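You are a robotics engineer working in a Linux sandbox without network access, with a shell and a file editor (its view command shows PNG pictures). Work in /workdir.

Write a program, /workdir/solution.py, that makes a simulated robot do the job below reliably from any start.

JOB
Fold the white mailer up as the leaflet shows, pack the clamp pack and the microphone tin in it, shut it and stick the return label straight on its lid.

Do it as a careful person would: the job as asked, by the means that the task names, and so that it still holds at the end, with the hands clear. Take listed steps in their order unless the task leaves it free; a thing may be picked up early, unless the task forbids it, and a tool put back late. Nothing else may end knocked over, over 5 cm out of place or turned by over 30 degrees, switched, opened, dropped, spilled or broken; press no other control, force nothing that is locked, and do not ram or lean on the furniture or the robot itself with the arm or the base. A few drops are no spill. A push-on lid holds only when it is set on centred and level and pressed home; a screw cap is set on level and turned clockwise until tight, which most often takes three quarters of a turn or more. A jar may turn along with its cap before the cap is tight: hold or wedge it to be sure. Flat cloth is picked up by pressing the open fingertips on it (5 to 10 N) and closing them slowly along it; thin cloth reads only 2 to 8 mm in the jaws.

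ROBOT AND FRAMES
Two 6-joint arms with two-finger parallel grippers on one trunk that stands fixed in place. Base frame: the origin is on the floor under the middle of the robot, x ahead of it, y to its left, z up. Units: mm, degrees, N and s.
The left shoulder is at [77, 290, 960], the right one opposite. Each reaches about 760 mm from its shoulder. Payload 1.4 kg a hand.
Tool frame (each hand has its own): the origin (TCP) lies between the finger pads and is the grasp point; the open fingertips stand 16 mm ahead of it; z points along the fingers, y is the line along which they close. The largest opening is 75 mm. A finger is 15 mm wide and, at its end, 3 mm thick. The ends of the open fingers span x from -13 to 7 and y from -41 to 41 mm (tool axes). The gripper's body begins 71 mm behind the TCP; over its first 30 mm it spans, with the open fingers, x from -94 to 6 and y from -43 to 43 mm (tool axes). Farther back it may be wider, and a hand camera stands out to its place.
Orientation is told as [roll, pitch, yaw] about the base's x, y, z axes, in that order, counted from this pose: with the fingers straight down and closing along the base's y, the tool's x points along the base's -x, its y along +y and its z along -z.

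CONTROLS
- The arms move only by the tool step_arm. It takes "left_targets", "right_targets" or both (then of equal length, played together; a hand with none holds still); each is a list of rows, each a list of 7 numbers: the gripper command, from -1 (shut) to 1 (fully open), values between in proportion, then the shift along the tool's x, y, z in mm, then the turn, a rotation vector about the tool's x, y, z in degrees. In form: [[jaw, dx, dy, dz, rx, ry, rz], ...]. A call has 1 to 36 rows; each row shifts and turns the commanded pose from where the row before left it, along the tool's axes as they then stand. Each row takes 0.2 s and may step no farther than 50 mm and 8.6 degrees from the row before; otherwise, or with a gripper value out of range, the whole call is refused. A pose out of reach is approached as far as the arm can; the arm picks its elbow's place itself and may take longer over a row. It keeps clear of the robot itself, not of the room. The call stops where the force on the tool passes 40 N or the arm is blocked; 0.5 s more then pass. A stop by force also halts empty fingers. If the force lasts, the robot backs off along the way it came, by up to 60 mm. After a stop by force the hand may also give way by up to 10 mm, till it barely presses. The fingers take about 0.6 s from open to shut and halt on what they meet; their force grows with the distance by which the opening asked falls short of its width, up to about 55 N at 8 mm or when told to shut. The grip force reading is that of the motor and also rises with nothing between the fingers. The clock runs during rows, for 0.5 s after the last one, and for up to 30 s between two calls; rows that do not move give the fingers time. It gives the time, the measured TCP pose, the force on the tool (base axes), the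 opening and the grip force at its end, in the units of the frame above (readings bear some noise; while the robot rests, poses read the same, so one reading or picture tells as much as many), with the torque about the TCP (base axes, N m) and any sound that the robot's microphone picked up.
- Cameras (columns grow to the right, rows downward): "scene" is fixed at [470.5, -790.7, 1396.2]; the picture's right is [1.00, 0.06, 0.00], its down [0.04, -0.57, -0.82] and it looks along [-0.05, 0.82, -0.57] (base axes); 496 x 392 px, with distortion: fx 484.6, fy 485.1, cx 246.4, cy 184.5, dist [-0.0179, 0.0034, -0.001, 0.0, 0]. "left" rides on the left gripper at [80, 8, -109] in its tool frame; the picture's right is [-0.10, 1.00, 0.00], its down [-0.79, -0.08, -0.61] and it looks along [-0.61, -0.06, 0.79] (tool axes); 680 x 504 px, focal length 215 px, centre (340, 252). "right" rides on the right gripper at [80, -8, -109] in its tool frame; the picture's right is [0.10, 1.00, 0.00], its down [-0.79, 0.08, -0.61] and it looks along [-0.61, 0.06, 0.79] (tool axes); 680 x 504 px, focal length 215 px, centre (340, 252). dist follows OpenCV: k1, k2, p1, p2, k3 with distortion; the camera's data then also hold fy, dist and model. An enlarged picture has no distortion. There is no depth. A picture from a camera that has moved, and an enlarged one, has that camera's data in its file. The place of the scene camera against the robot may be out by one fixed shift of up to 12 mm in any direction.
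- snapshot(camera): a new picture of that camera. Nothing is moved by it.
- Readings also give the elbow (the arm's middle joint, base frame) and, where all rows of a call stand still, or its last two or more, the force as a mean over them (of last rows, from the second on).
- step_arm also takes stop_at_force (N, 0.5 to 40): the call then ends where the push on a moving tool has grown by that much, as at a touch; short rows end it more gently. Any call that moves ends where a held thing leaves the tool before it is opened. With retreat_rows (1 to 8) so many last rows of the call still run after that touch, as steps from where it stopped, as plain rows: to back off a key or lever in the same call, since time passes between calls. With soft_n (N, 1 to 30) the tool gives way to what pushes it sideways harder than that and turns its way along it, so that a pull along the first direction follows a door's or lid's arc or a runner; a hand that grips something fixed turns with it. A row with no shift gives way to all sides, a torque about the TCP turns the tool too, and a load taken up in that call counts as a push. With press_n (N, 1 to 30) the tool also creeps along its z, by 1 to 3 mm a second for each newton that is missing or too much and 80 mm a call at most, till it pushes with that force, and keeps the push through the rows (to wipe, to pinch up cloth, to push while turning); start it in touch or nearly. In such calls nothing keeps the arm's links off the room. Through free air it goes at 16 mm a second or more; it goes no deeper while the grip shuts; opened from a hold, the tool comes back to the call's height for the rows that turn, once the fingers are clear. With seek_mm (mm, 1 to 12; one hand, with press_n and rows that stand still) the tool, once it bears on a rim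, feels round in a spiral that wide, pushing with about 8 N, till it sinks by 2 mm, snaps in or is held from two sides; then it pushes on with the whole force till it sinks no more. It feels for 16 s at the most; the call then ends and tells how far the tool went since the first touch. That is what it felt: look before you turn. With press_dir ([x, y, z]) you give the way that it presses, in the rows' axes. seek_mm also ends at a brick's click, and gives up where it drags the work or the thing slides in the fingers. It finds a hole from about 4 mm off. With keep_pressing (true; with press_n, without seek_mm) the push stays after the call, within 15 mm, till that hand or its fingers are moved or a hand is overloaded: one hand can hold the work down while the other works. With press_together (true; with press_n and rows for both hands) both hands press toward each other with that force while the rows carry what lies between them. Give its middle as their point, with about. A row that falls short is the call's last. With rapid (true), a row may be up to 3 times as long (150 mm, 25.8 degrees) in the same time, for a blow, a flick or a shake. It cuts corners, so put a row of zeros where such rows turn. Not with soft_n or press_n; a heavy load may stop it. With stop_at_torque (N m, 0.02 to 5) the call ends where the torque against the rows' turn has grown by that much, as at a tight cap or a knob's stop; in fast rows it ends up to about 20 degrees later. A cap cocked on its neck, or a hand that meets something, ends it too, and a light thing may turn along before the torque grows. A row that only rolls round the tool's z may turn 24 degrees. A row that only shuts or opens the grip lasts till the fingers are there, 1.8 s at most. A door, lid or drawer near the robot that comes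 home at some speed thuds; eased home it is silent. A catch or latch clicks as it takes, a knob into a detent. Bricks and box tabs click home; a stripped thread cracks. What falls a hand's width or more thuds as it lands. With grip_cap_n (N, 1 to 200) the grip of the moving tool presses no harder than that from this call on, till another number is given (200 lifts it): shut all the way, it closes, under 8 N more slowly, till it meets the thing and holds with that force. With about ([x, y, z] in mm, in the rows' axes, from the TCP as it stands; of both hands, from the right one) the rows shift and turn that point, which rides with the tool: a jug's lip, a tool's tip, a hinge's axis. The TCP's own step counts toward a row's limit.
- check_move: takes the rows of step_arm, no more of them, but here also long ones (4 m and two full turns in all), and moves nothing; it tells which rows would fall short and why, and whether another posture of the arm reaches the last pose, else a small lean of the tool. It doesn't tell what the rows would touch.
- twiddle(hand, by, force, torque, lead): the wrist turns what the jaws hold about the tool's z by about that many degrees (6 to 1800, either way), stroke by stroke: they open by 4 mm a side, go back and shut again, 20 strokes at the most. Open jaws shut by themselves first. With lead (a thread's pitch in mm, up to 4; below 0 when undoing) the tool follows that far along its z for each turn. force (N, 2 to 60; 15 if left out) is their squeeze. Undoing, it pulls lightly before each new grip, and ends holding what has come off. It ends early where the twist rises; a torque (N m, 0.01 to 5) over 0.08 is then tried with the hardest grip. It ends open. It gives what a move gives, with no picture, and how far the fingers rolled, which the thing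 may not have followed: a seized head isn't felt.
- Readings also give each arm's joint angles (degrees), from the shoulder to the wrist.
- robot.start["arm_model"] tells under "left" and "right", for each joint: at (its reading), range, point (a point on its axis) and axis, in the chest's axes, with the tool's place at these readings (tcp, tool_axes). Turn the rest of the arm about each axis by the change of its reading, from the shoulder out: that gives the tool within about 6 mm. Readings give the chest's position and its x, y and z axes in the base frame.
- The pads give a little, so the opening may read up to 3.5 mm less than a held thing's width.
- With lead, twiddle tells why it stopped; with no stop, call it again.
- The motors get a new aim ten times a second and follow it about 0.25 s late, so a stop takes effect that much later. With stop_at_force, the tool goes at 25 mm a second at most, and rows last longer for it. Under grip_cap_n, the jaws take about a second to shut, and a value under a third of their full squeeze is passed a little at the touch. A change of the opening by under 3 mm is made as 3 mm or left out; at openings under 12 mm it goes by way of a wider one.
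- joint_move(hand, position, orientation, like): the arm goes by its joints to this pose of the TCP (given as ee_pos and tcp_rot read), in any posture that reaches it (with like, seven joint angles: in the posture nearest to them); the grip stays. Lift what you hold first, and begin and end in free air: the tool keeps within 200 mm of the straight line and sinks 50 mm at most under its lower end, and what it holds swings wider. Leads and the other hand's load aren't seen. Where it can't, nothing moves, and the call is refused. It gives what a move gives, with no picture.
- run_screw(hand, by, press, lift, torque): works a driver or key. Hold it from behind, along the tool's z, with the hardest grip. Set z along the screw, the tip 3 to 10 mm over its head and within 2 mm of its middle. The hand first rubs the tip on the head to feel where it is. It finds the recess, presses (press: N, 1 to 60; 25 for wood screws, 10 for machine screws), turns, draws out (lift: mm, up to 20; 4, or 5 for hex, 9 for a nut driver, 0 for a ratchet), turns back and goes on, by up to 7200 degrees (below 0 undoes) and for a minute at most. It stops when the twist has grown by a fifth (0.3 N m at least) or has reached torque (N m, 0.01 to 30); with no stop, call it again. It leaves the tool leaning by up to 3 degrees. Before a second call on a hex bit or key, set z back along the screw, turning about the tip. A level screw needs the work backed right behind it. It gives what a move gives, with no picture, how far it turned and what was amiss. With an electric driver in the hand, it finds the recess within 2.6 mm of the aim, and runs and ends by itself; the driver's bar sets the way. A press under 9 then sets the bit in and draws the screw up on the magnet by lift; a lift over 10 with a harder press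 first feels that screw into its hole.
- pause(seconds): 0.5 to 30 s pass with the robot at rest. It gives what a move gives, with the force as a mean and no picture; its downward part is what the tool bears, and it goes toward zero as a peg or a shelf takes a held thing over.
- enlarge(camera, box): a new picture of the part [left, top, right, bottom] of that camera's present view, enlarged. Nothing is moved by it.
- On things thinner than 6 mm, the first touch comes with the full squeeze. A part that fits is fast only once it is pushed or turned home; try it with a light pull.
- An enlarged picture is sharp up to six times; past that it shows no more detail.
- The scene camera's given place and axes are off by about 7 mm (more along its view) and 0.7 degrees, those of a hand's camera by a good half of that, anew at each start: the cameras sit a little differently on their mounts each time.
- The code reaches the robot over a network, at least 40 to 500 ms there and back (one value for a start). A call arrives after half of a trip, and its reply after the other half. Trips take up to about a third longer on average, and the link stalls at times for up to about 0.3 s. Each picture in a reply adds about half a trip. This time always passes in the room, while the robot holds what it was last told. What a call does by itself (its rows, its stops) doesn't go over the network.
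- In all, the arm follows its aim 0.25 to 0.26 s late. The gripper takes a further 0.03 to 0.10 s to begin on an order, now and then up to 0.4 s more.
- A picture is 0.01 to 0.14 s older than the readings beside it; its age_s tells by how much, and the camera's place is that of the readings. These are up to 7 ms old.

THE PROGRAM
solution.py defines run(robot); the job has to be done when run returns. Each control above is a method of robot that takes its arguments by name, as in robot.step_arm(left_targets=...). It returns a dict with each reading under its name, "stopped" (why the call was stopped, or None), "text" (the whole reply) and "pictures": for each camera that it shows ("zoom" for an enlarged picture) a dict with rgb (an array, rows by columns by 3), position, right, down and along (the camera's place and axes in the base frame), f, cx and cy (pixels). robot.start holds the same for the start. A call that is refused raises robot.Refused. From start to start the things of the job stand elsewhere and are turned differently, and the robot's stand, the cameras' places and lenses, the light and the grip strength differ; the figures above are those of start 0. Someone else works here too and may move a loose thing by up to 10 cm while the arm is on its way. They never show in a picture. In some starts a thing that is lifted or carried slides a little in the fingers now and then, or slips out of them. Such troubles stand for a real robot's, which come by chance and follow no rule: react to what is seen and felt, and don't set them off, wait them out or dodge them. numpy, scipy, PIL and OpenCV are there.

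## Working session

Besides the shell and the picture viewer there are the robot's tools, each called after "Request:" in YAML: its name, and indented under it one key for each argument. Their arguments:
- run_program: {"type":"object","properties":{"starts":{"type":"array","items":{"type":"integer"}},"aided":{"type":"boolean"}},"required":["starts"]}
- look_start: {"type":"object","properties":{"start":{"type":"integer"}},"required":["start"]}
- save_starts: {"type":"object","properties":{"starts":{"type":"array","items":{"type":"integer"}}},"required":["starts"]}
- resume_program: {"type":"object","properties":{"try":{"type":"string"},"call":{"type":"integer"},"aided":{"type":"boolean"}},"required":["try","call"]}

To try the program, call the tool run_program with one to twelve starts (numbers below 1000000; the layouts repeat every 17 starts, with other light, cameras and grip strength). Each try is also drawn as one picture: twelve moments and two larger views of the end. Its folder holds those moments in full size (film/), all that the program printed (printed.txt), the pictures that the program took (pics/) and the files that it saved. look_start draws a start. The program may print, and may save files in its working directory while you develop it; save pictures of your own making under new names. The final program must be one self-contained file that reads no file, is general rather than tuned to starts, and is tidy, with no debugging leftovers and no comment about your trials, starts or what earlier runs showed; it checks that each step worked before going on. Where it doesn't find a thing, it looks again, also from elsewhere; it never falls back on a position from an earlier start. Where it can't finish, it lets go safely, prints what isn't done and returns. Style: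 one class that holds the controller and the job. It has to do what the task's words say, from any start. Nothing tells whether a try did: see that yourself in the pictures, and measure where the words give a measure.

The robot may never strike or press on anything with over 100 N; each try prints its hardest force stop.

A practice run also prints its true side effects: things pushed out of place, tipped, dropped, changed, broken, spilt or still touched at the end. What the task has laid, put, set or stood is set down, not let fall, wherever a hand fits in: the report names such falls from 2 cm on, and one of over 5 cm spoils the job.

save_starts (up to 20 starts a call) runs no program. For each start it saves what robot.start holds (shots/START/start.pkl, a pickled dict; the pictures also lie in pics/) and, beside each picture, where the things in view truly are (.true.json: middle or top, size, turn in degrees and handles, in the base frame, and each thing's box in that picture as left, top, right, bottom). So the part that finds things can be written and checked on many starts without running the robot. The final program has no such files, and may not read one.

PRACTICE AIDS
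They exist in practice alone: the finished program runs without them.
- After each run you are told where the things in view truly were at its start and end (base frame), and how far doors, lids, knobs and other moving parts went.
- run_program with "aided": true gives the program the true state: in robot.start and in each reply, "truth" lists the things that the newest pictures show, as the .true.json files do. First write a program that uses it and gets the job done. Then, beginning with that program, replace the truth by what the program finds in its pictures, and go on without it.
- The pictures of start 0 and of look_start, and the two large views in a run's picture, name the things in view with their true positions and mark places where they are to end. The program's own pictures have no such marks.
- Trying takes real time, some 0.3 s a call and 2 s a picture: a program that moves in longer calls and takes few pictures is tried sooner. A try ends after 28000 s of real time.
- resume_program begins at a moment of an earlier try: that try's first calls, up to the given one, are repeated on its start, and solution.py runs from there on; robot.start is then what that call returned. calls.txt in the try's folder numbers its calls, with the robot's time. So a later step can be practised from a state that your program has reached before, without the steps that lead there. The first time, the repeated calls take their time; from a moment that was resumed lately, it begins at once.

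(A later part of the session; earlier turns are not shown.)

```bash
cd /workdir; cat dev/job.py
```

```text
    # ---------------------------------------------------------------- packing

    def pick(self, hand, name, attempt):
        """Take a thing with the hand leaning as it has to in the mailer; returns its width and the pose it is taken in."""
        p, yaw, _ = self.find(hand, name, THING_TOP)
        away, round_ = self.stance(hand, p), len(THINGS[name][0]) > 4
        if round_:
            grips = [(turn_of(away @ DOWN)[2] + a, 48) for a in (0, 45, -45, 80, -80)]
        else:
            grips = sorted([(yaw + a, 56 if a % 180 else 40) for a in (0, 90, 180, 270)],
                           key=lambda g: np.linalg.norm(turn_of(away.T @ turn(z=g[0]) @ DOWN)) + 3 * g[1])
        grips = [(turn(z=bearing) @ turn(y=-lean) @ DOWN, width) for lean in (PACKING_LEAN, 20, 38) for bearing, width in grips]
        grips = (grip for grip in grips if self.reaches(hand, [(p + z * UP, grip[0]) for z in (100, -16, 40)]))
        grips = list(islice(grips, 1 + attempt // 2))
        if not grips:
            raise RuntimeError('the %s is out of reach' % name)
        R, width = grips[-1]
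        self.go(hand, (p + 90 * UP, R), (p + 30 * UP, R), jaw=min(width + 26, OPEN), rest=1)
        self.settle(hand, p + 30 * UP, R, within=2)
        near, turned = self.refind(hand, name, p, yaw)
        R = R if round_ else turn(z=turned) @ R
        self.go(hand, *[(self.goal[hand][0] + near - p - z * UP, R) for z in (15, 36)], step=6, rest=1)
        self.settle(hand, near - 12 * UP, R, within=2, tries=2)
        self.go(hand, jaw=0, rest=2, grip_cap_n=12)
        self.say('picked', hand)
        if abs(self.width(hand) - width) > 6:
            raise RuntimeError('the fingers missed the %s' % name)
        return self.width(hand), (near - 12 * UP, R)

    def set_down(self, hand, p, R):
        self.go(hand, (p + 23 * UP, R), *self.touch(hand, p, R, -4 * UP), step=12, rest=1)
        self.say('set', hand)
        self.go(hand, jaw=self.width(hand) + 10, rest=2, grip_cap_n=200)
        p, back = self.tip(hand)[0], -R[:, 2] * [1, 1, 0]
        self.go(hand, (p, R), (p + 10 * back + 40 * UP, R), (p + 30 * back + 110 * UP, R), step=15, rest=1)

    def put_in(self, hand, name, v, attempt):
        """Carry a thing low to the mailer and set it down in it; if the hand is stopped, the thing is put back."""
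        width, (home, taken) = self.pick(hand, name, attempt)
        R = self.slanted(hand, 0, np.degrees(np.arccos(-taken[2, 2])))
        try:
            self.lift(hand, 45)
            for path in ([(-6, SIDE[hand] * 175, 50)], [(-6, SIDE[hand] * 140, 88), (-6, v, 88)]):
                self.go(hand, *[self.pose(place, R) for place in path], step=20, rest=1)
                self.say('carried', hand)
                if self.width(hand) < width - 8:
                    raise RuntimeError('the %s has slipped out of the fingers' % name)
            self.settle(hand, *self.goal[hand][:2], within=2)
            self.set_down(hand, self.goal[hand][0] * [1, 1, 0] + (TABLE + 7) * UP, R)
        except RuntimeError:
            if self.jaw[hand] < 5 and self.width(hand) > 10:
                self.lift(hand, 95)
                self.go(hand, (home + 85 * UP, taken), step=20)
                self.set_down(hand, home, taken)
            raise

    def pack(self, name, v):
        for attempt in range(6):
            self.attempt(self.put_in, 'left', name, v, attempt)
            if self.is_packed(name, self.inspect()):
                return
        raise RuntimeError('the %s is not in the mailer' % name)

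    # ---------------------------------------------------------------- the label

    def take_label(self, hand):
        """Pinch the end of the label that stands out from its feeder and peel it off; returns the hand's stance to it."""
        middle, yaw = self.find_label(hand)
        M = turn(z=yaw)
        for lean, skew in product((45, 38, 30, 22), (0, 12, 24, 32)):
            stance = turn(x=-skew) @ turn(z=90) @ DOWN
            p, R, along = middle + M @ [-29, 0, 0], M @ turn(y=-lean) @ stance, M @ turn(y=-lean) @ -UP
            above, stance = [(p - 30 * along + 40 * UP, R), (p - 30 * along, R)], turn(y=-45) @ stance
            if self.reaches(hand, above + [(p, R), (p + M @ [-5, 0, 80], R), self.pose((-10, SIDE[hand] * 150, 170), self.box_R @ stance),
                                           self.pose((-45, 0, 70), self.box_R @ stance)]):
                break
        self.go(hand, *above, jaw=44, rest=1)
        self.settle(hand, *above[1], within=2)
        middle, turned = self.refind(hand, 'return label', middle, yaw)
        M, R, shift = turn(z=turned) @ M, turn(z=turned) @ R, middle + turn(z=turned) @ M @ [-29, 0, 0] - p
        self.go(hand, (self.goal[hand][0] + shift + 30 * along, R), step=10, rest=1)
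        self.settle(hand, p + shift, R, within=2, tries=2)
        self.go(hand, jaw=0, rest=2)
        self.say('pinch', hand)
        self.go(hand, (p + shift + M @ [-3, 0, 30], R), (p + shift + M @ [-5, 0, 80], R), step=8)
        return stance

    def show_label(self, hand, stance):
        """Show the label to the other hand's camera; returns how far it reaches past the tips, its offset and its skew."""
        R = self.box_R @ stance
        self.go(hand, self.pose((-10, SIDE[hand] * 150, 170), R))
        sheet = self.box_R @ turn(y=-45) @ np.array([[0, 0, 1], [0, 1, 0], [-1, 0, 0]])
        for roll in (-70, -55, -40, 0):
            pose = self.pose((-12, SIDE[hand] * 15, LID_TOP + 100), turn(*(roll * -sheet[:, 0])) @ R)
            if self.reaches(hand, [pose]):
                break
        self.go(hand, pose, rest=1)
        p, shown = self.tip(hand)
        axes = shown @ R.T @ sheet
        picture = self.look_at(OTHER[hand], p + 30 * axes[:, 0], 85)
        score, middle, skew = self.match(picture, 'return label', p + 30 * axes[:, 0], 25, 1, range(-25, 26), axes)
        along, across, _ = (middle - p) @ axes
        self.log('   held %.2f' % score, roll, along, across, skew)
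        if score < 0.27:
            raise RuntimeError('the label is not in the fingers')
        along, across, _ = turn(z=-skew) @ [along, across, 0]
        return along + 42.5, across, turn(*(-skew * sheet[:, 2])) @ R

    def stick_label(self, hand):
        """Lay the label on the lid from its far end, hold it there with the other hand and let go."""
        other = OTHER[hand]
        length, v, R = self.show_label(hand, self.take_label(hand))
        self.go(hand, self.pose((-12, 0, LID_TOP + 90), R), rest=1)
        self.see([self.view(other)])
        slopes = np.radians([65, 48, 35, 20, 6])
        arc = [self.pose((45 - length * np.cos(a), -v, LID_TOP + length * np.sin(a)), R) for a in slopes]
        self.go(hand, arc[0], step=8, rest=1)
        self.settle(hand, *arc[0][:2], within=1.5)
        self.say('over', hand)
        self.go(hand, *[(p + self.goal[hand][0] - arc[0][0], R) for p, *_ in arc[1:]], step=5, rest=1)
        self.say('laid', hand)
        finger = self.slanted(other, 52, -12, 45)
        self.go(other, self.pose((18, SIDE[other] * 60, 140), finger), self.pose((18, 0, LID_TOP + 20), finger), jaw=0, rest=1)
        self.settle(other, *self.goal[other][:2], within=3, tries=1)
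        self.go(other, *self.touch(other, *self.pose((18, 0, LID_TOP + 2), finger, -6 * UP)), rest=2)
        self.go(hand, jaw=12, rest=2)
        self.go(hand, self.pose((-55, 0, LID_TOP + 16), R), self.pose((-75, 0, LID_TOP + 36), R), step=6)
        self.go(hand, self.pose((-60, SIDE[hand] * 110, 130), R))
        self.aside(hand, 0)
        self.lift(other, 120)

    def label_on_lid(self):
        """The turn of the label on the lid, told by the strokes of its print; None if the lid is bare."""
        pictures = self.inspect('lid')[1::2]
        grid = np.stack(np.meshgrid(np.arange(-40, 43, 0.4), np.arange(-52, 52, 0.4), LID_TOP + 0.5, indexing='ij'), -1)[:, :, 0]
        ink = strokes = 0
        for picture in pictures:
            level = np.nan_to_num(self.sample(self.tones(picture)[0][..., 1], self.project(picture, grid @ self.box_R.T + self.box_p)))
            along, across = np.gradient(level / np.median(level))
            ink += np.mean(np.hypot(along, across) > 0.04) / len(pictures)
            strokes += np.sum((along + 1j * across) ** 4)
        self.log('   on lid %.3f' % ink, np.angle(strokes, deg=True) / 4)
        return np.angle(strokes, deg=True) / 4 if ink > 0.02 else None

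    def smooth_label(self, hand):
        """Press the label down all over."""
        R = self.slanted(hand, 12, 10, 0)
        self.go(hand, self.pose((0, 0, 120), R), self.pose((0, 0, LID_TOP + 16), R), jaw=24, rest=1)
        self.settle(hand, *self.goal[hand][:2], within=2, tries=2)
        for u in (0, 17, 34, -17, -34):
            self.go(hand, *self.touch(hand, *self.pose((u, 0, LID_TOP + 2), R, -7 * UP)), rest=2)
            self.go(hand, self.pose((u, 0, LID_TOP + 14), R))
        self.lift(hand, 120)

    def label(self):
        for _ in range(4):
            self.attempt(self.stick_label, 'right')
            if self.label_on_lid() is not None:
                self.attempt(self.smooth_label, 'left')
                skew = self.label_on_lid()
                if skew is None or abs(skew) > 6 or self.angle['lid'] < 84:
                    break
                return
        raise RuntimeError('the label is not straight on the shut lid')

    # ---------------------------------------------------------------- the job

    def inspect(self, *doubtful):
        """Put the free hands aside and look at the mailer, twice with each if panels are in doubt; returns the pictures."""
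        pictures = []
        for h in sorted(HANDS, key=lambda h: abs(self.local(self.tip(h)[0])[1])):
            if h not in self.grips:
                rolled = abs(self.box_R[:, 1] @ self.goal[h][1][:, 0]) > 0.4
                if doubtful:
                    self.aside(h, *([80] if rolled else [0, 80]))
                    pictures.append(self.view(h))
                self.aside(h, *([80, 0] if rolled and not doubtful else [0]))
                pictures.append(self.view(h))
        self.see(pictures, *doubtful)
        return pictures

    def let_go(self, *hands):
        """Open the fingers and draw the hands back the way that they came, a hand that holds the mailer last."""
        for h in sorted(hands, key=lambda h: h in self.grips):
            self.grips.pop(h, None)
            p, R = self.tip(h)
            back = unit(UP - R[:, 2])
            for step in (dict(jaw=min(OPEN, self.width(h) + 25), rest=2, grip_cap_n=200), dict(step=15)):
                with suppress(RuntimeError):
                    self.go(h, (p + ('step' in step) * max(60, (TABLE + 130 - p[2]) / back[2]) * back, R), **step)

    def attempt(self, step, *arguments, hands=HANDS):
        """Run a step; if it meets with trouble, these hands let go."""
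        try:
            step(*arguments)
            return True
        except RuntimeError as trouble:
            print('trouble:', trouble)
            self.say('trouble in %s: %s' % (getattr(step, '__name__', ''), trouble), *HANDS)
            self.let_go(*hands)
            return False

    def achieve(self, panel, least, step, *arguments, tries=4, also=()):
        """Repeat a step till the pictures show the panel at this angle at least."""
        for _ in range(tries):
            self.attempt(step, *arguments)
            self.inspect(panel, *also)
            self.say('> ' + panel)
            if self.angle[panel] >= least:
                return
        raise RuntimeError('the %s is not folded' % panel)

    def steady(self, hand, by, place):
        """Have this hand, and no other, hold the mailer by its front wall, at this place."""
        if OTHER[hand] in self.grips or self.grips.get(hand, by) not in (self.by_front, self.by_rim):
            for h in list(self.grips):
                self.release(h)
            self.inspect()
        if hand not in self.grips:
            self.aside(hand, 80)
            self.grip(hand, by, self.angle['front'])
        elif self.grips[hand] != by:
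            self.go(hand, self.grips[hand](hand, 90), jaw=26, rest=2)
            self.go(hand, by(hand, 90), rest=1)
            self.clamp(hand, by)
        self.bring(hand, 90, place)

    def bring(self, hand, angle, place):
        if np.linalg.norm(place - self.box_p) > 12 or abs(turn_of(self.box_R)[2]) > 4:
            self.carry(hand, angle, place)
            self.inspect()

    def take_bearings(self):
        for _ in range(3):
            self.locate_blank()
            if self.attempt(self.calibrate):
                return
        raise RuntimeError('the hands cannot be gauged against the blank')

    def square_blank(self):
        """Steer the flat blank to the working place, unless it lies there."""
        for press in (6, 7, 9, 11, 7, 11):
            target = self.place_for(378, -8)
            self.log('target', target, 'from', self.box_p, turn_of(self.box_R)[2])
            if np.linalg.norm(target - self.box_p) < 18 and abs(turn_of(self.box_R)[2]) < 6:
                return
            self.attempt(self.steer, target, press)
            self.locate_blank()
        if np.linalg.norm(target - self.box_p) > 28 or abs(turn_of(self.box_R)[2]) > 10:
            raise RuntimeError('the blank cannot be brought to the working place')

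    def prise_front(self):
        if np.linalg.norm(self.place_for(378, -8) - self.box_p) > 28 or abs(turn_of(self.box_R)[2]) > 10:
            self.square_blank()
        self.prise('right', (-109, -45), (-1, 0), (0, -1), 44)
        self.angle['front'] = 20

    def front_ear(self, hand):
        holder = OTHER[hand]
        self.steady(holder, self.by_front, self.place_for(378, -8))
        self.go(holder, self.by_front(holder, 82, 6))
        self.angle['front'] = 82
        self.fold_ear(hand, 'front')
        self.go(holder, self.by_front(holder, 90, 3))
        self.angle['front'] = 90

    def back_ear(self, hand):
        spots = [(u, -220) for u in (80, 130, 180)] * (hand == 'right')
        self.steady(OTHER[hand], self.by_front, self.place_for(378, -8, hand=spots))
        if self.angle[hand + ' back ear'] < 25:
            self.crease_ear(hand, OTHER[hand])
        else:
            self.fold_ear(hand, 'back')

    def raise_back(self):
        if 'right' in self.grips:
            self.let_go('right')
            self.inspect('back')
        self.steady('left', self.by_rim, self.place_for(352, -8))
        self.go('left', self.by_rim('left', 90, 5))
        self.inspect('back')
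        self.lift_back('right')
        self.release('left')

    def hold_for_side(self, hand):
        """Hold the mailer where this hand can roll its wall: for the left one by a back ear, then by the latched left wall."""
        if hand == 'left':
            if self.grips.get('right') != self.by_ear:
                self.achieve('back', 72, self.raise_back)
            self.bring('right', 85, self.place_for(390, -8, back=100, left=220))
            return
        place = self.place_for(384, 35, back=100, left=100)
        if self.grips.get('left') != self.by_side:
            if self.box_p[0] < 365:
                if 'right' not in self.grips:
                    self.steady('right', self.by_front, place)
                self.bring('right', 89, place)
            self.grip('left', self.by_side, 90, 30)
        if 'right' in self.grips:
            self.release('right')
            self.inspect()
        self.bring('left', 90, place)

    def close_side(self, hand, tilt):
        """Roll a side wall over its ears and work it till its tab clicks into the slot."""
        holder, clicks = OTHER[hand], self.clicks
        outer, top, inner = panels = [hand + ' ' + panel for panel in ('outer', 'top', 'inner')]
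        for _ in range(6):
            if sum(self.angle[panel] for panel in panels) < 225:
                ready = self.attempt(self.hold_for_side, hand) and self.attempt(self.roll_side, hand, tilt, hands=[hand])
            else:
                ready = holder in self.grips or self.attempt(self.steady, holder, self.by_front, self.place_for(384, 0, 100, 100))
                ready = ready and self.attempt(self.over_side, hand, hands=[hand])
            if ready:
                self.attempt(self.latch, hand, clicks, hands=[hand])
            if self.clicks > clicks:
                self.angle.update({'front': 89, 'back': 89, hand + ' front ear': 89, hand + ' back ear': 89, outer: 90, top: 82, inner: 98})
                self.inspect(outer)
            else:
                self.inspect(*['back'] * (hand == 'left'), *panels)
            self.say('> ' + outer)
            if self.clicks > clicks and self.angle[outer] > 82:
                return
        raise RuntimeError('the %s wall is not latched' % hand)

    def over_side(self, hand):
        self.go(hand, self.pose((-12, SIDE[hand] * 80, 100), self.slanted(hand, 0, 30)), jaw=44)

    def latch(self, hand, clicks):
        self.squeeze(hand)
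        self.go(hand, self.pose((0, SIDE[hand] * 80, 100), self.slanted(hand, 0, 30)))
        if self.clicks == clicks:
            self.press_home(hand)

    def wing(self, hand):
        holder = OTHER[hand]
        self.steady(holder, self.by_rim, self.place_for(388, 42, back=100, left=100, right=100))
        self.go(holder, self.by_rim(holder, 90, 6))
        self.aside(hand, 80)
        if self.angle[hand + ' wing'] < 25:
            self.crease(hand, self.by_wing, 102)
            self.angle[hand + ' wing'] = 50
        else:
            self.fold_wing(hand)

    def over_flap(self):
        """Hold the mailer with the left hand and bring the right one above the upright lid; returns its pose."""
        self.steady('left', self.by_rim, self.place_for(388, 42, back=100, left=100, right=100))
        self.go('left', self.by_rim('left', 90, 6))
        self.aside('right', 80)
        high = self.pose((40, -130, 225), self.slanted('right', 40, 0, 90))
        self.go('right', high)
        return high

    def crease_flap(self):
        high = self.over_flap()
        self.crease('right', self.by_flap, 92)
        self.angle['flap'] = 45
        self.go('right', high)

    def shut(self):
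        if self.grips:
            self.release('left')
            self.inspect('lid', 'flap')
        if self.angle['lid'] > 62:
            return self.press_lid('left')
        self.back_up('left')
        self.aside('right', 0, 80)
        self.fold_flap('right')
        self.lead_in('right')
        p, R = self.tip('left')[0], self.goal['left'][1]
        self.go('left', (p, R), (p + self.box_R @ [12, 0, 10], R), self.pose((78, 50, 110), R))
        self.press_lid('left', 'right')

    def fold_up(self):
        self.take_bearings()
        self.square_blank()
        self.take_bearings()
        self.achieve('front', 10, self.prise_front, tries=6)
        self.achieve('front', 84, self.raise_front, also=('left front ear', 'right front ear'))
        for hand in HANDS[::-1]:
            self.achieve(hand + ' front ear', 84, self.front_ear, hand)
        for hand in HANDS:
            self.achieve(hand + ' back ear', 84, self.back_ear, hand, tries=6)
        self.close_side('left', 13)
        self.close_side('right', 24)
        self.attempt(self.release, 'left')
        self.inspect()

    def close_lid(self):
        for hand in HANDS:
            self.achieve(hand + ' wing', 82, self.wing, hand, tries=6)
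        self.achieve('flap', 25, self.crease_flap)
        self.achieve('lid', 85, self.shut, tries=3, also=('flap',))

    def work(self):
        steps = [('fold the mailer up', self.fold_up), ('pack the clamp pack', partial(self.pack, 'clamp pack', -29)),
                 ('pack the microphone tin', partial(self.pack, 'microphone tin', 28)), ('shut the mailer', self.close_lid),
                 ('stick the label on', self.label)]
        try:
            while steps:
                steps[0][1]()
                steps.pop(0)
        except RuntimeError as trouble:
            print('Stopped: %s. Not done: %s.' % (trouble, ', '.join(name for name, _ in steps)))
            self.say('STOPPED %s' % trouble)
            self.let_go(*HANDS)
        for h in HANDS:
            self.attempt(partial(self.go, h, self.park(h), step=40), hands=())
```

```bash
cd /workdir; cat dev/all.py; cat mk.py; python3 mk.py dev/all.py; wc -l solution.py; cat dev/core.py
```

```text
def experiment(s):
    s.work()
import sys,base64,glob,pickle
# mk.py exp.py [run:call]
src=''.join(open('/workdir/dev/'+f).read() for f in ('core.py','see.py','fit.py','things.py','fold.py','job.py','devtools.py'))
mark=b''
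if len(sys.argv)>2:
    r,c=sys.argv[2].split(':'); d=sorted(glob.glob('/workdir/runs/'+r) or glob.glob('/workdir/runs/'+r+'*'))[-1]; S=pickle.load(open(d+'/snap.pkl','rb')); mark=pickle.dumps(S[int(c)])
src+=f'\nMARK={base64.b64encode(mark).decode()!r}\n'+open(sys.argv[1]).read()
compile(src,'solution.py','exec'); open('/workdir/solution.py','w').write(src)
1794 solution.py
import re
from contextlib import suppress
from functools import partial
from itertools import islice, product
from operator import itemgetter

import numpy as np
import cv2
from scipy.ndimage import distance_transform_edt
from scipy.optimize import least_squares
from scipy.spatial.transform import Rotation

HANDS = ('left', 'right')
SIDE = {'left': 1, 'right': -1}
OTHER = {'left': 'right', 'right': 'left'}
JOINTS = [0, 1, 3, 4, 5, 6]
DOWN = np.diag([-1.0, 1.0, -1.0])
TIP = np.array([1.0, 0.0, 16.0])
STIFFNESS = np.array([80.0, 80.0, 80.0, 10.0, 10.0, 10.0])
TABLE = 740.0
CARD = 3.0
OPEN = 75.0
LID_TOP = 58.0
THING_TOP = 760.5
LABEL_TOP = 815.5
PACKING_LEAN = 29.0
TUCK_JAW = 38.0
TUCK_BEND = 110.0
HALF_OUTLINE = [(260.3, 0), (260.3, 46), (258.8, 53.5), (254, 61.2), (246.5, 66.1), (239, 67.6), (210, 67.6), (209.5, 73.1),
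                (202.5, 73.2), (185.5, 120.4), (154.2, 120.4), (141.4, 112.6), (130.8, 104.6), (122.1, 96.1), (116, 87.3),
                (113, 80.2), (107, 81.3), (105.6, 102.7), (91.3, 127.6), (59.2, 127.7), (55, 123.6), (53.3, 123.6), (53.3, 141.4),
                (49.1, 141.8), (45.9, 202.5), (10.3, 202.5), (7.8, 205.6), (-7.8, 205.6), (-10.3, 202.5), (-45.9, 202.5),
                (-49.1, 141.8), (-53.3, 141.4), (-53.3, 123.6), (-55, 123.6), (-59.2, 127.7), (-91.3, 127.6), (-105.6, 102.7),
                (-107, 81.3), (-109, 80.8), (-109, 11), (-103.4, 9.4), (-99.4, 5.4), (-98, 0)]
OUTLINE = np.array(HALF_OUTLINE + [(u, -v) for u, v in HALF_OUTLINE[-2:0:-1]])

UP = np.array([0.0, 0.0, 1.0])
CELL = 3.0
MAP = np.stack(np.meshgrid(np.arange(60, 820, CELL), np.arange(-570, 571, CELL), TABLE, indexing='ij'), -1)[:, :, 0]

# The panels of the blank, lying flat: u runs from the front wall to the lid and v to the left.
# name: (the panel that it hangs on, a point of its crease, the way it extends from there, its outline)
PANELS = {
    'base': (None, (0, 0), (0, 0), [(51.4, 83.3), (-51.4, 83.3), (-51.4, -83.3), (51.4, -83.3)]),
    'front': ('base', (-51.4, 0), (-1, 0), [(-51.4, 80.8), (-109, 80.8), (-109, -80.8), (-51.4, -80.8)]),
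    'back': ('base', (51.4, 0), (1, 0), [(108.6, 80.8), (51.4, 80.8), (51.4, -80.8), (108.6, -80.8)]),
    'lid': ('back', (108.6, 0), (1, 0), [(208.5, 73.1), (108.6, 73.1), (108.6, -73.1), (208.5, -73.1)]),
    'flap': ('lid', (208.5, 0), (1, 0), [(260.3, 46), (254, 61.2), (239, 67.6), (208.5, 67.6), (208.5, -67.6), (239, -67.6),
                                         (254, -61.2), (260.3, -46)])}
for hand, side in SIDE.items():
    for name, parent, crease, outline in (
            ('front ear', 'front', 80, [(-55, 80), (-55, 124), (-59.2, 127.7), (-91.3, 127.6), (-105.6, 102.7), (-107, 80)]),
            ('back ear', 'back', 80, [(107, 80), (105.6, 102.7), (91.3, 127.6), (59.2, 127.7), (55, 124), (55, 80)]),
            ('outer', 'base', 83.3, [(53.3, 83.3), (53.3, 140.3), (-53.3, 140.3), (-53.3, 83.3)]),
            ('top', hand + ' outer', 140.3, [(49.1, 140.3), (49.1, 147.1), (-49.1, 147.1), (-49.1, 140.3)]),
            ('inner', hand + ' top', 147.1, [(49, 147.1), (45.9, 202.5), (-45.9, 202.5), (-49, 147.1)]),
            ('wing', 'lid', 71.7, [(203, 71.7), (185.5, 120.4), (154.2, 120.4), (130.8, 104.6), (116, 87.3), (110, 71.7)])):
        PANELS[hand + ' ' + name] = (parent, (0, side * crease), (0, side), [(u, side * v) for u, v in outline][::side])

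# name: (its outline from above, the weights of red, green and blue that bring it out)
RECTANGLE = np.array([(1, 1), (-1, 1), (-1, -1), (1, -1)]) / 2
THINGS = {'clamp pack': (RECTANGLE * (56, 40), (1.6, 0, -1.6)),
          'microphone tin': (24 * np.array([(np.cos(a), np.sin(a)) for a in np.radians(range(0, 360, 10))]), (-5, 3, 2)),
          'return label': (RECTANGLE * (85, 60), (0, 0, 1.1))}


def turn(x=0.0, y=0.0, z=0.0):
    """The rotation matrix of a rotation vector in degrees."""
    return Rotation.from_rotvec([x, y, z], degrees=True).as_matrix()


def turn_of(R):
    """The rotation vector, in degrees, of a rotation matrix."""
    return Rotation.from_matrix(R).as_rotvec(degrees=True)


def unit(v):
    return np.asarray(v, float) / np.linalg.norm(v)


class MailerJob:
    def __init__(self, robot):
        self.robot = robot
        self.state = robot.start
        self.arm = {h: self.read_arm(h) for h in HANDS}
        self.offset = {h: np.zeros(6) for h in HANDS}
        self.command = {h: self.reading(h) for h in HANDS}
        self.goal = {h: self.full(self.tip(h)) for h in HANDS}
        self.jaw = {h: self.state[h + '_grip_width'] for h in HANDS}
        self.given_mount = {}
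        for h in HANDS:
            p, R = self.reading(h)
            cp, cR = self.given_camera(self.state['pictures'][h])
            self.given_mount[h] = (R.T @ (cp - p), R.T @ cR)
        self.mount = dict(self.given_mount)
        self.white, self.lens = {}, {}
        for camera, picture in self.state['pictures'].items():
            rgb = cv2.blur(picture['rgb'], (3, 3))
            self.white[camera] = np.median(rgb[rgb[..., 2] >= np.percentile(rgb[..., 2], 97)], axis=0).astype(np.float32)
            self.lens[camera] = dict(zip('pR', self.given_camera(picture)), size=np.array(rgb.shape[1::-1]),
                                     **{key: picture[key] for key in ('f', 'cx', 'cy')})
        self.box_p, self.box_R = np.zeros(3), np.eye(3)
        self.angle = dict.fromkeys(PANELS, 0.0)
        self.rim = self.blank_edges()
        self.carries = np.array([[self.hangs_on(b, a) for b in PANELS] for a in PANELS])
        self.grips = {}
        self.clicks = 0
        self.adrift = set()
        self.views = []
        self.room = None

    def call(self, control, **arguments):
        try:
            reply = getattr(self.robot, control)(**arguments)
        except self.robot.Refused as refusal:
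            raise RuntimeError(str(refusal))
        self.clicks += 'click' in reply['text']
        return reply

    # ---------------------------------------------------------------- kinematics

    def read_arm(self, hand):
        model = self.state['arm_model'][hand]
        chest = np.array(self.state['chest position'])
        axis = np.array([unit(a) for a in np.array(model['axis'])[JOINTS]])
        low, high = np.array(model['range'])[JOINTS].T
        return dict(at=np.array(model['at'])[JOINTS], low=low, high=high, axis=axis,
                    point=np.array(model['point'])[JOINTS] + chest,
                    cross=np.array([np.cross(np.eye(3), a) for a in axis]), tcp=np.array(model['tcp']) + chest,
                    tool=Rotation.from_matrix(np.array(model['tool_axes']).T).as_matrix())

    def chain(self, hand, q):
        """The TCP's pose and the joints' points and axes at these joint angles."""
        arm = self.arm[hand]
        R, t = np.eye(3), np.zeros(3)
        points, axes = [], []
        for K, a, p, d in zip(arm['cross'], arm['axis'], arm['point'], np.radians(q - arm['at'])):
            points.append(R @ p + t)
            axes.append(R @ a)
            M = np.eye(3) + np.sin(d) * K + (1 - np.cos(d)) * K @ K
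            t = t + R @ (p - M @ p)
            R = R @ M
        return R @ arm['tcp'] + t, R @ arm['tool'], np.array(points), np.array(axes)

    def solve(self, hand, p, R, q):
        """Joint angles near q for a TCP pose, and by how many mm the pose is missed."""
        arm = self.arm[hand]
        for _ in range(60):
            pq, Rq, points, axes = self.chain(hand, q)
            e = np.r_[p - pq, 150 * np.radians(turn_of(R @ Rq.T))]
            miss = np.linalg.norm(e)
            if miss < 0.05:
                break
            J = np.hstack([np.cross(axes, pq - points), 150 * axes]).T
            dq = np.degrees(J.T @ np.linalg.solve(J @ J.T + (20 + miss) * np.eye(6), e))
            new = np.clip(q + dq * min(1, 25 / np.abs(dq).max()), arm['low'], arm['high'])
            if np.abs(new - q).max() < 0.005:
                break
            q = new
        return q, miss

    def margin(self, hand, q):
        return min((q - self.arm[hand]['low']).min(), (self.arm[hand]['high'] - q).min())

    def joints(self, hand):
        return np.array(self.state[hand + '_joint angles'])[JOINTS]

    def reading(self, hand):
        R = Rotation.from_euler('xyz', self.state[hand + '_tcp_rot'], degrees=True).as_matrix() @ DOWN
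        return np.array(self.state[hand + '_ee_pos']), R

    def corrected(self, hand, p, R, q, offset):
        """The true TCP pose that belongs to a pose and joint angles as they are read."""
        p0, R0 = self.chain(hand, q)[:2]
        p1, R1 = self.chain(hand, q + offset)[:2]
        return p + p1 - p0, R1 @ R0.T @ R

    def tip(self, hand):
        """The true pose of the point between the fingertips."""
        p, R = self.corrected(hand, *self.reading(hand), self.joints(hand), self.offset[hand])
        return p + R @ TIP, R

    # ---------------------------------------------------------------- motion

    def track(self, hand, poses, step, swing):
        """The TCP commands, row by row, that take the fingertips through these true poses, or None.

        A pose is a place and an orientation; the force and torque that the tips are to exert and the opening may follow.
        """
        p0, R0, W0 = self.goal[hand]
        jaw0 = self.jaw[hand]
        q = self.joints(hand) + self.offset[hand]
        out = []
        for pose in poses:
            p1, R1, W1 = self.full(pose)
            jaw1 = pose[3] if len(pose) > 3 else jaw0
            w = turn_of(R0.T @ R1)
            rows = np.linalg.norm(w) / swing + np.linalg.norm(W1 - W0) / 5
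            n = max(1, int(np.ceil(max(rows, np.linalg.norm(p1 - p0) / step))))
            for s in np.arange(1, n + 1) / n:
                p, R, W = p0 + s * (p1 - p0), R0 @ turn(*(s * w)), W0 + s * (W1 - W0)
                q, miss = self.solve(hand, p - R @ TIP, R, q)
                points, axes = self.chain(hand, q)[2:]
                torques = np.cross(axes, (p - points) / 1000) @ W[:3] + axes @ W[3:]
                aim = q - self.offset[hand] + np.degrees(torques / STIFFNESS)
                if miss > 1.0 or self.margin(hand, aim) < 1.0:
                    return None
                out.append((*self.chain(hand, aim)[:2], jaw0 + s * (jaw1 - jaw0)))
            p0, R0, W0, jaw0 = p1, R1, W1, jaw1
        return out

    @staticmethod
    def full(pose):
        load = pose[2] if len(pose) > 2 else []
        return np.array(pose[0], float), pose[1], np.r_[load, np.zeros(6 - len(load))]

    def rows(self, aims, longest=1):
        """The rows that take the hands' commands through a list of aims, and for each row the aim that it leads to."""
        rows, index, command = {h: [] for h in aims[0]}, [], dict(self.command)
        for k, aim in enumerate(aims):
            steps = {h: (p - command[h][0], turn_of(command[h][1].T @ R)) for h, (p, R, _) in aim.items()}
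            parts = 1 + int(max(max(np.linalg.norm(d) / 48, np.linalg.norm(w) / 8.5) for d, w in steps.values()) / longest)
            for h, (d, w) in steps.items():
                for i in range(parts):
                    R = command[h][1] @ turn(*(w * i / parts))
                    row = np.r_[np.clip(aim[h][2] / 37.5 - 1, -1, 1), R.T @ d / parts, w / parts]
                    rows[h].append([round(float(x), 5) for x in row])
                command[h] = aim[h][:2]
            index += [k] * parts
        return rows, index

    def hindrance(self, hand, poses):
        """What keeps the hand from going through these poses; empty if nothing does."""
        aims = self.track(hand, poses, 40, 8)
        if aims is None:
            return 'out of reach'
        rows = self.rows([{hand: aim} for aim in aims[::-1 - len(aims) // 36][::-1]], longest=100)[0]
        text = self.call('check_move', **{hand + '_targets': rows[hand]})['text']
        return text if 'short' in text else ''

    def reaches(self, hand, poses):
        return not self.hindrance(hand, poses)

    def off_body(self, hand, poses):
        """These poses, with the hand leaning away from the robot by as much as keeps it off the robot's body."""
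        if any(min(p[0], p[0] - 130 * R[0, 2]) < 265 and p[2] < TABLE + 200 for p, R, *_ in poses):
            for lean in range(0, 19, 3):
                leaning = [(p, turn(y=lean) @ R, *more) for p, R, *more in poses]
                hindrance = self.hindrance(hand, leaning)
                if hindrance == 'out of reach':
                    break
                if 'body' not in hindrance:
                    if lean: self.log('   dodge', hand, lean)  # dev
                    return leaning
        return poses

    def move(self, left=None, right=None, jaw=None, step=30.0, swing=7.0, rest=0, **options):
        """Take the fingertips of one hand or both through lists of true poses; raises RuntimeError if they are stopped."""
        self.jaw.update(jaw or {})
        paths = {h: self.off_body(h, poses) for h, poses in zip(HANDS, (left, right)) if poses is not None}
        tracks = {h: self.track(h, poses, step, swing) for h, poses in paths.items()}
        if any(t is None for t in tracks.values()):
            raise RuntimeError('a pose is out of reach')
        still = {h: (*self.command[h], self.jaw[h]) for h in HANDS}
        aims = [{h: t[min(k, len(t) - 1)] if t else still[h] for h, t in tracks.items()}
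                for k in range(max(map(len, tracks.values())) + rest)]
        goals = {**self.goal, **{h: self.full(path[-1]) for h, path in paths.items() if path}}
        while aims:
            rows, index = self.rows(aims)
            done = index[36] if len(index) > 36 else len(aims)
            self.state = self.call('step_arm', **{h + '_targets': r[:np.searchsorted(index, done)] for h, r in rows.items()}, **options)
            stop = self.state['stopped'] or ''.join(re.findall('.*out of reach.*', self.state['text']))
            if not stop:
                for h, (p, R, width) in aims[done - 1].items():
                    self.command[h], self.jaw[h] = (p, R), width
                aims = aims[done:]
                continue
            row = re.search(r'row (\d+)', stop)
            done = index[min(int(row.group(1)), len(index)) - 1] if row else 0
            short = re.search(r'short by ([\d.]+) mm and ([\d.]+) degrees', stop)
            near = not self.state['stopped'] and short and float(short.group(1)) < 12 and float(short.group(2)) < 7
            for h in HANDS if self.state['stopped'] else rows:
                self.command[h], self.goal[h] = aims[done][h][:2] if near else self.reading(h), self.full(self.tip(h))
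                self.jaw[h] = aims[done].get(h, still[h])[2]
                self.adrift.add(h)
            if not near and 'left the tool' not in stop:
                raise RuntimeError(stop)
            aims = [{**still, **aim} for aim in aims[done + bool(near):]]
        self.goal = goals

    def anchor(self, hand):
        """After a stop the commanded pose is known only roughly; in free air, set it outright."""
        if hand in self.adrift:
            p, R = self.command[hand]
            with suppress(RuntimeError):
                self.state = self.call('joint_move', hand=hand, position=p.tolist(), like=list(self.state[hand + '_joint angles']),
                                       orientation=Rotation.from_matrix(R @ DOWN).as_euler('xyz', degrees=True).tolist())
                self.adrift.discard(hand)

    def go(self, hand, *poses, jaw=None, **options):
        self.move(**{hand: list(poses)}, jaw=None if jaw is None else {hand: jaw}, **options)

    def settle(self, hand, p, R, within=1.0, tries=3):
        """Bring the fingertips to a pose, making up for the joints' friction."""
        for _ in range(tries):
            error = p - self.tip(hand)[0]
            if np.linalg.norm(error) < within:
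                break
            self.go(hand, (self.goal[hand][0] + error, R, self.goal[hand][2]), rest=1)

    def guide(self, hand, poses):
        """Go from pose to pose, aiming beyond each by as much as the fingertips have been trailing."""
        lag = self.goal[hand][0] - self.tip(hand)[0]
        for p, *rest in poses:
            lag = np.clip(lag, -35, 35)
            self.go(hand, (p + lag, *rest), step=7, rest=1)
            lag = lag + 0.7 * (p - self.tip(hand)[0])

    def touch(self, hand, p, R, load):
        """The end of a path that comes gently onto a surface at p and then leans on it with this load."""
        load = self.full((p, R, load))[2]
        way = unit(load[:3])
        return ([(p - d * way, R) for d in (14, 9, 6, 4, 2, 0)] + [(p, R, load * f / np.linalg.norm(load[:3])) for f in (1, 2, 3, 3)]
                + [(p, R, load)])

    def width(self, hand):
        return self.state[hand + '_grip_width']

    def at(self, u, v, z):
        """The place in the room of a point in the mailer's frame, z above the table."""
        return self.box_p + self.box_R @ np.array([u, v, z], float)

    def local(self, p):
        return self.box_R.T @ (p - self.box_p)

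    # ---------------------------------------------------------------- cameras

    @staticmethod
    def given_camera(picture):
        axes = np.c_[picture['right'], picture['down'], picture['along']]
        return np.array(picture['position']), Rotation.from_matrix(axes).as_matrix()

    def camera(self, hand):
        p, R = self.tip(hand)
        return p + R @ (self.mount[hand][0] - TIP), R @ self.mount[hand][1]

    def look(self, camera, box=None):
        """A new picture, with the camera's pose as well as it is known."""
        if box is None:
            reply = self.call('snapshot', camera=camera)
        else:
            reply = self.call('enlarge', camera=camera, box=[int(round(b)) for b in box])
        picture = dict(next(iter(reply['pictures'].values())), camera=camera)
        picture['p'], picture['R'] = self.given_camera(picture)
        if camera != 'scene':
            picture['p'], picture['R'] = self.camera(camera)
        self.on_look(camera, picture, reply)
        return picture

    @staticmethod
    def project(picture, points):
        X = (np.asarray(points, float) - picture['p']) @ picture['R']
        return np.array([picture['cx'], picture['cy']]) + picture['f'] * X[..., :2] / np.maximum(X[..., 2:], 1.0)

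    @staticmethod
    def sample(image, uv):
        uv = (uv - 0.5).astype(np.float32)
        return cv2.remap(image, uv[..., 0], uv[..., 1], cv2.INTER_LINEAR, borderMode=cv2.BORDER_CONSTANT,
                         borderValue=(np.nan,) * 4)

    @staticmethod
    def rim_points(outline, step=6.0):
        """Points along a closed outline, with their outward normals."""
        points, normals = [], []
        for a, b in zip(outline, np.roll(outline, -1, 0)):
            length = np.linalg.norm(b - a)
            if length >= 7:
                t = (b - a) / length
                n = max(1, int((length - 4) / step))
                for s in (np.arange(n) + 0.5) / n * (length - 4) + 2:
                    points.append(a + t * s)
                    normals.append([t[1], -t[0]])
        return np.array(points), np.array(normals)

    def fit_blank(self, picture, reaches=(30, 20, 12, 6, 4, 3, 3)):
        """The pose of the flat blank in the camera's axes, from its outline, and the number of points that fit."""
        R, t = picture['R'].T @ self.box_R, picture['R'].T @ (self.box_p - picture['p'])
        rgb = cv2.GaussianBlur(picture['rgb'].astype(np.float32), (0, 0), 0.7)
        rim, normal = self.rim_points(OUTLINE)
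        outward = np.c_[normal, np.zeros(len(rim))]
        f, centre = picture['f'], np.array([picture['cx'], picture['cy']])

        def pixel(X):
            return centre + f * X[:, :2] / np.maximum(X[:, 2:], 1.0)

        for reach in reaches:
            facing = (((-R.T @ t)[:2] - rim) * normal).sum(1) > 0
            P = np.c_[rim, np.where(facing, 0.0, CARD)]
            X = P @ R.T + t
            uv = pixel(X)
            n = (pixel(X + np.cross([0, 0, 1], outward) @ R.T) - uv) @ np.array([[0, -1], [1, 0]])
            n *= (np.sign(((pixel(X + outward @ R.T) - uv) * n).sum(1)) / (np.linalg.norm(n, axis=1) + 1e-9))[:, None]
            s = np.arange(-reach - 3, reach + 3.01, 0.5)
            strip = self.sample(rgb, uv[:, None] + s[None, :, None] * n[:, None])
            red, blue = strip[..., 0], strip[..., 2]
            fall = np.nan_to_num(blue[:, 4:-8] - blue[:, 8:-4])
            inside, outside = blue[:, :-12], blue[:, 12:]
            valid = (outside < 0.5 * inside) & (outside < 0.62 * red[:, 12:]) & (inside > 0.55 * red[:, :-12]) & (inside > 50)
            k = (fall * valid * np.exp(-0.5 * (s[6:-6] / reach) ** 2)).argmax(1)
            i = np.arange(len(k))
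            good = (fall[i, k] * valid[i, k] > 15) & (X[:, 2] > 20) & (k > 0) & (k < fall.shape[1] - 1)
            if good.sum() < 20:
                return R, t, 0
            k = np.clip(k, 1, fall.shape[1] - 2)
            a, b, c = fall[i, k - 1], fall[i, k], fall[i, k + 1]
            shift = s[6:-6][k] + 0.5 * np.clip(0.5 * (a - c) / np.minimum(a - 2 * b + c, -1e-3), -1, 1)
            seen, n, P = (uv + n * shift[:, None])[good], n[good], P[good]
            for _ in range(6):
                X = P @ R.T + t
                r = ((seen - pixel(X)) * n).sum(1)
                g = f * np.c_[n / X[:, 2:], -(n * X[:, :2]).sum(1) / X[:, 2] ** 2]
                J = np.c_[np.cross(X, g), g]
                w = 1 / (1 + (r / max(0.5, reach / 6)) ** 2)
                dx = np.linalg.solve(J.T @ (J * w[:, None]) + np.diag([1e3] * 3 + [1e-2] * 3), J.T @ (w * r))
                M = Rotation.from_rotvec(dx[:3]).as_matrix()
                R, t = M @ R, M @ t + dx[3:]
        return R, t, int((np.abs(r) < 1).sum())

    # ---------------------------------------------------------------- calibration

    def stance(self, hand, p, lean=0.0, side=0.0, roll=0.0):
        """An orientation whose fingers lean away from the shoulder by `lean` and point to the left by `side`."""
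        away = p - self.arm[hand]['point'][0]
        return turn(z=np.degrees(np.arctan2(away[1], away[0]))) @ turn(side, -lean) @ turn(z=roll) @ DOWN

    def park(self, hand):
        return np.array([250.0, 330.0 * SIDE[hand], 985.0]), DOWN

    def view_blank(self):
        """Views of the flat blank in many postures: the picture, the readings and the blank's pose in the camera's axes."""
        views = []
        middle = np.clip(self.box_p, [320, -40, TABLE], [440, 40, TABLE])
        for h, s in SIDE.items():
            for u, v, z, lean, side, roll in ((-20, 90, 130, 5, 0, 20), (10, 20, 120, 25, -15, -70), (0, 40, 90, 15, 20, -85),
                                              (0, 90, 100, 0, 0, 0), (30, 30, 130, 30, 0, 10), (30, 20, 90, 20, -15, 75),
                                              (20, 70, 110, 10, 15, 85), (0, 20, 80, 15, 0, 30)):
                p = middle + [u, s * v, z]
                poses = ((p, self.stance(h, p, lean + more, s * side, s * roll)) for more in (0, 8, 16))
                pose = next((pose for pose in poses if self.reaches(h, [pose])), None)
                if pose:
                    self.go(h, pose, jaw=0, rest=1)
                    picture = self.look(h)
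                    R, t, n = self.fit_blank(picture)
                    if n > 60:
                        views.append((picture, *self.reading(h), self.joints(h), R, t))
            self.go(h, self.park(h), step=40)
        return views

    def calibrate(self):
        """Find the joints' offsets, the hand cameras' mounts and the blank's pose from views of the blank, and map the table."""
        def errors(x, batches):
            out = [x[:24] * np.tile([1.5] * 3 + [0.6] * 3 + [0.2] * 3 + [1.5] * 3, 2), 0.02 * x[24:]]
            for h, y in zip(HANDS, (x[:12], x[12:24])):
                self.offset[h] = y[:6] + [0, 0, 0.7, -1.6, 0, 0]
                self.mount[h] = (self.given_mount[h][0] + y[6:9], turn(*y[9:]) @ self.given_mount[h][1])
            for (box_p, box_R, views), y in zip(batches, x[24:].reshape(-1, 3)):
                self.box_p, self.box_R = box_p + [y[0], y[1], 0], turn(z=y[2]) @ box_R
                for picture, p, R, q, R_seen, t_seen in views:
                    h = picture['camera']
                    p, R = self.corrected(h, p, R, q, self.offset[h])
                    M = self.box_R @ R_seen.T @ (R @ self.mount[h][1]).T
                    out.append(np.r_[self.box_p - M @ R @ (self.mount[h][0] + self.mount[h][1] @ t_seen) - p, 3 * turn_of(M)])
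                    picture['R'] = self.box_R @ R_seen.T
                    picture['p'] = self.box_p - picture['R'] @ t_seen
            return np.concatenate(out)

        known = dict(self.offset), dict(self.mount)
        views = self.view_blank()
        batches = self.views + [(self.box_p, self.box_R, views)]
        fit = least_squares(errors, np.zeros(24 + 3 * len(batches)), loss='soft_l1', f_scale=2.0, args=(batches,))
        misses = np.linalg.norm(errors(fit.x, batches)[len(fit.x):].reshape(-1, 6), axis=1)[-len(views):]
        self.log('calibrated on %d views to' % len(views), np.sort(misses)[-4:], fit.x[:24])
        fitting = [view for view, miss in zip(views, misses) if miss < 5]
        if min(sum(view[0]['camera'] == h for view in fitting) for h in HANDS) < 5:
            self.offset, self.mount = known
            raise RuntimeError('the views of the blank do not agree')
        self.views.append((*batches[-1][:2], fitting))
        for h in HANDS:
            self.goal[h] = self.full(self.tip(h))
        self.survey([view[0] for view in fitting] + [self.look(h) for h in HANDS])

    def facing(self, fingers, camera):
        """The orientation with the fingers along one direction and the camera toward another (mailer's axes)."""
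        z = unit(fingers)
        x = unit(camera - (camera @ z) * z)
        return self.box_R @ np.c_[x, np.cross(z, x), z]
```

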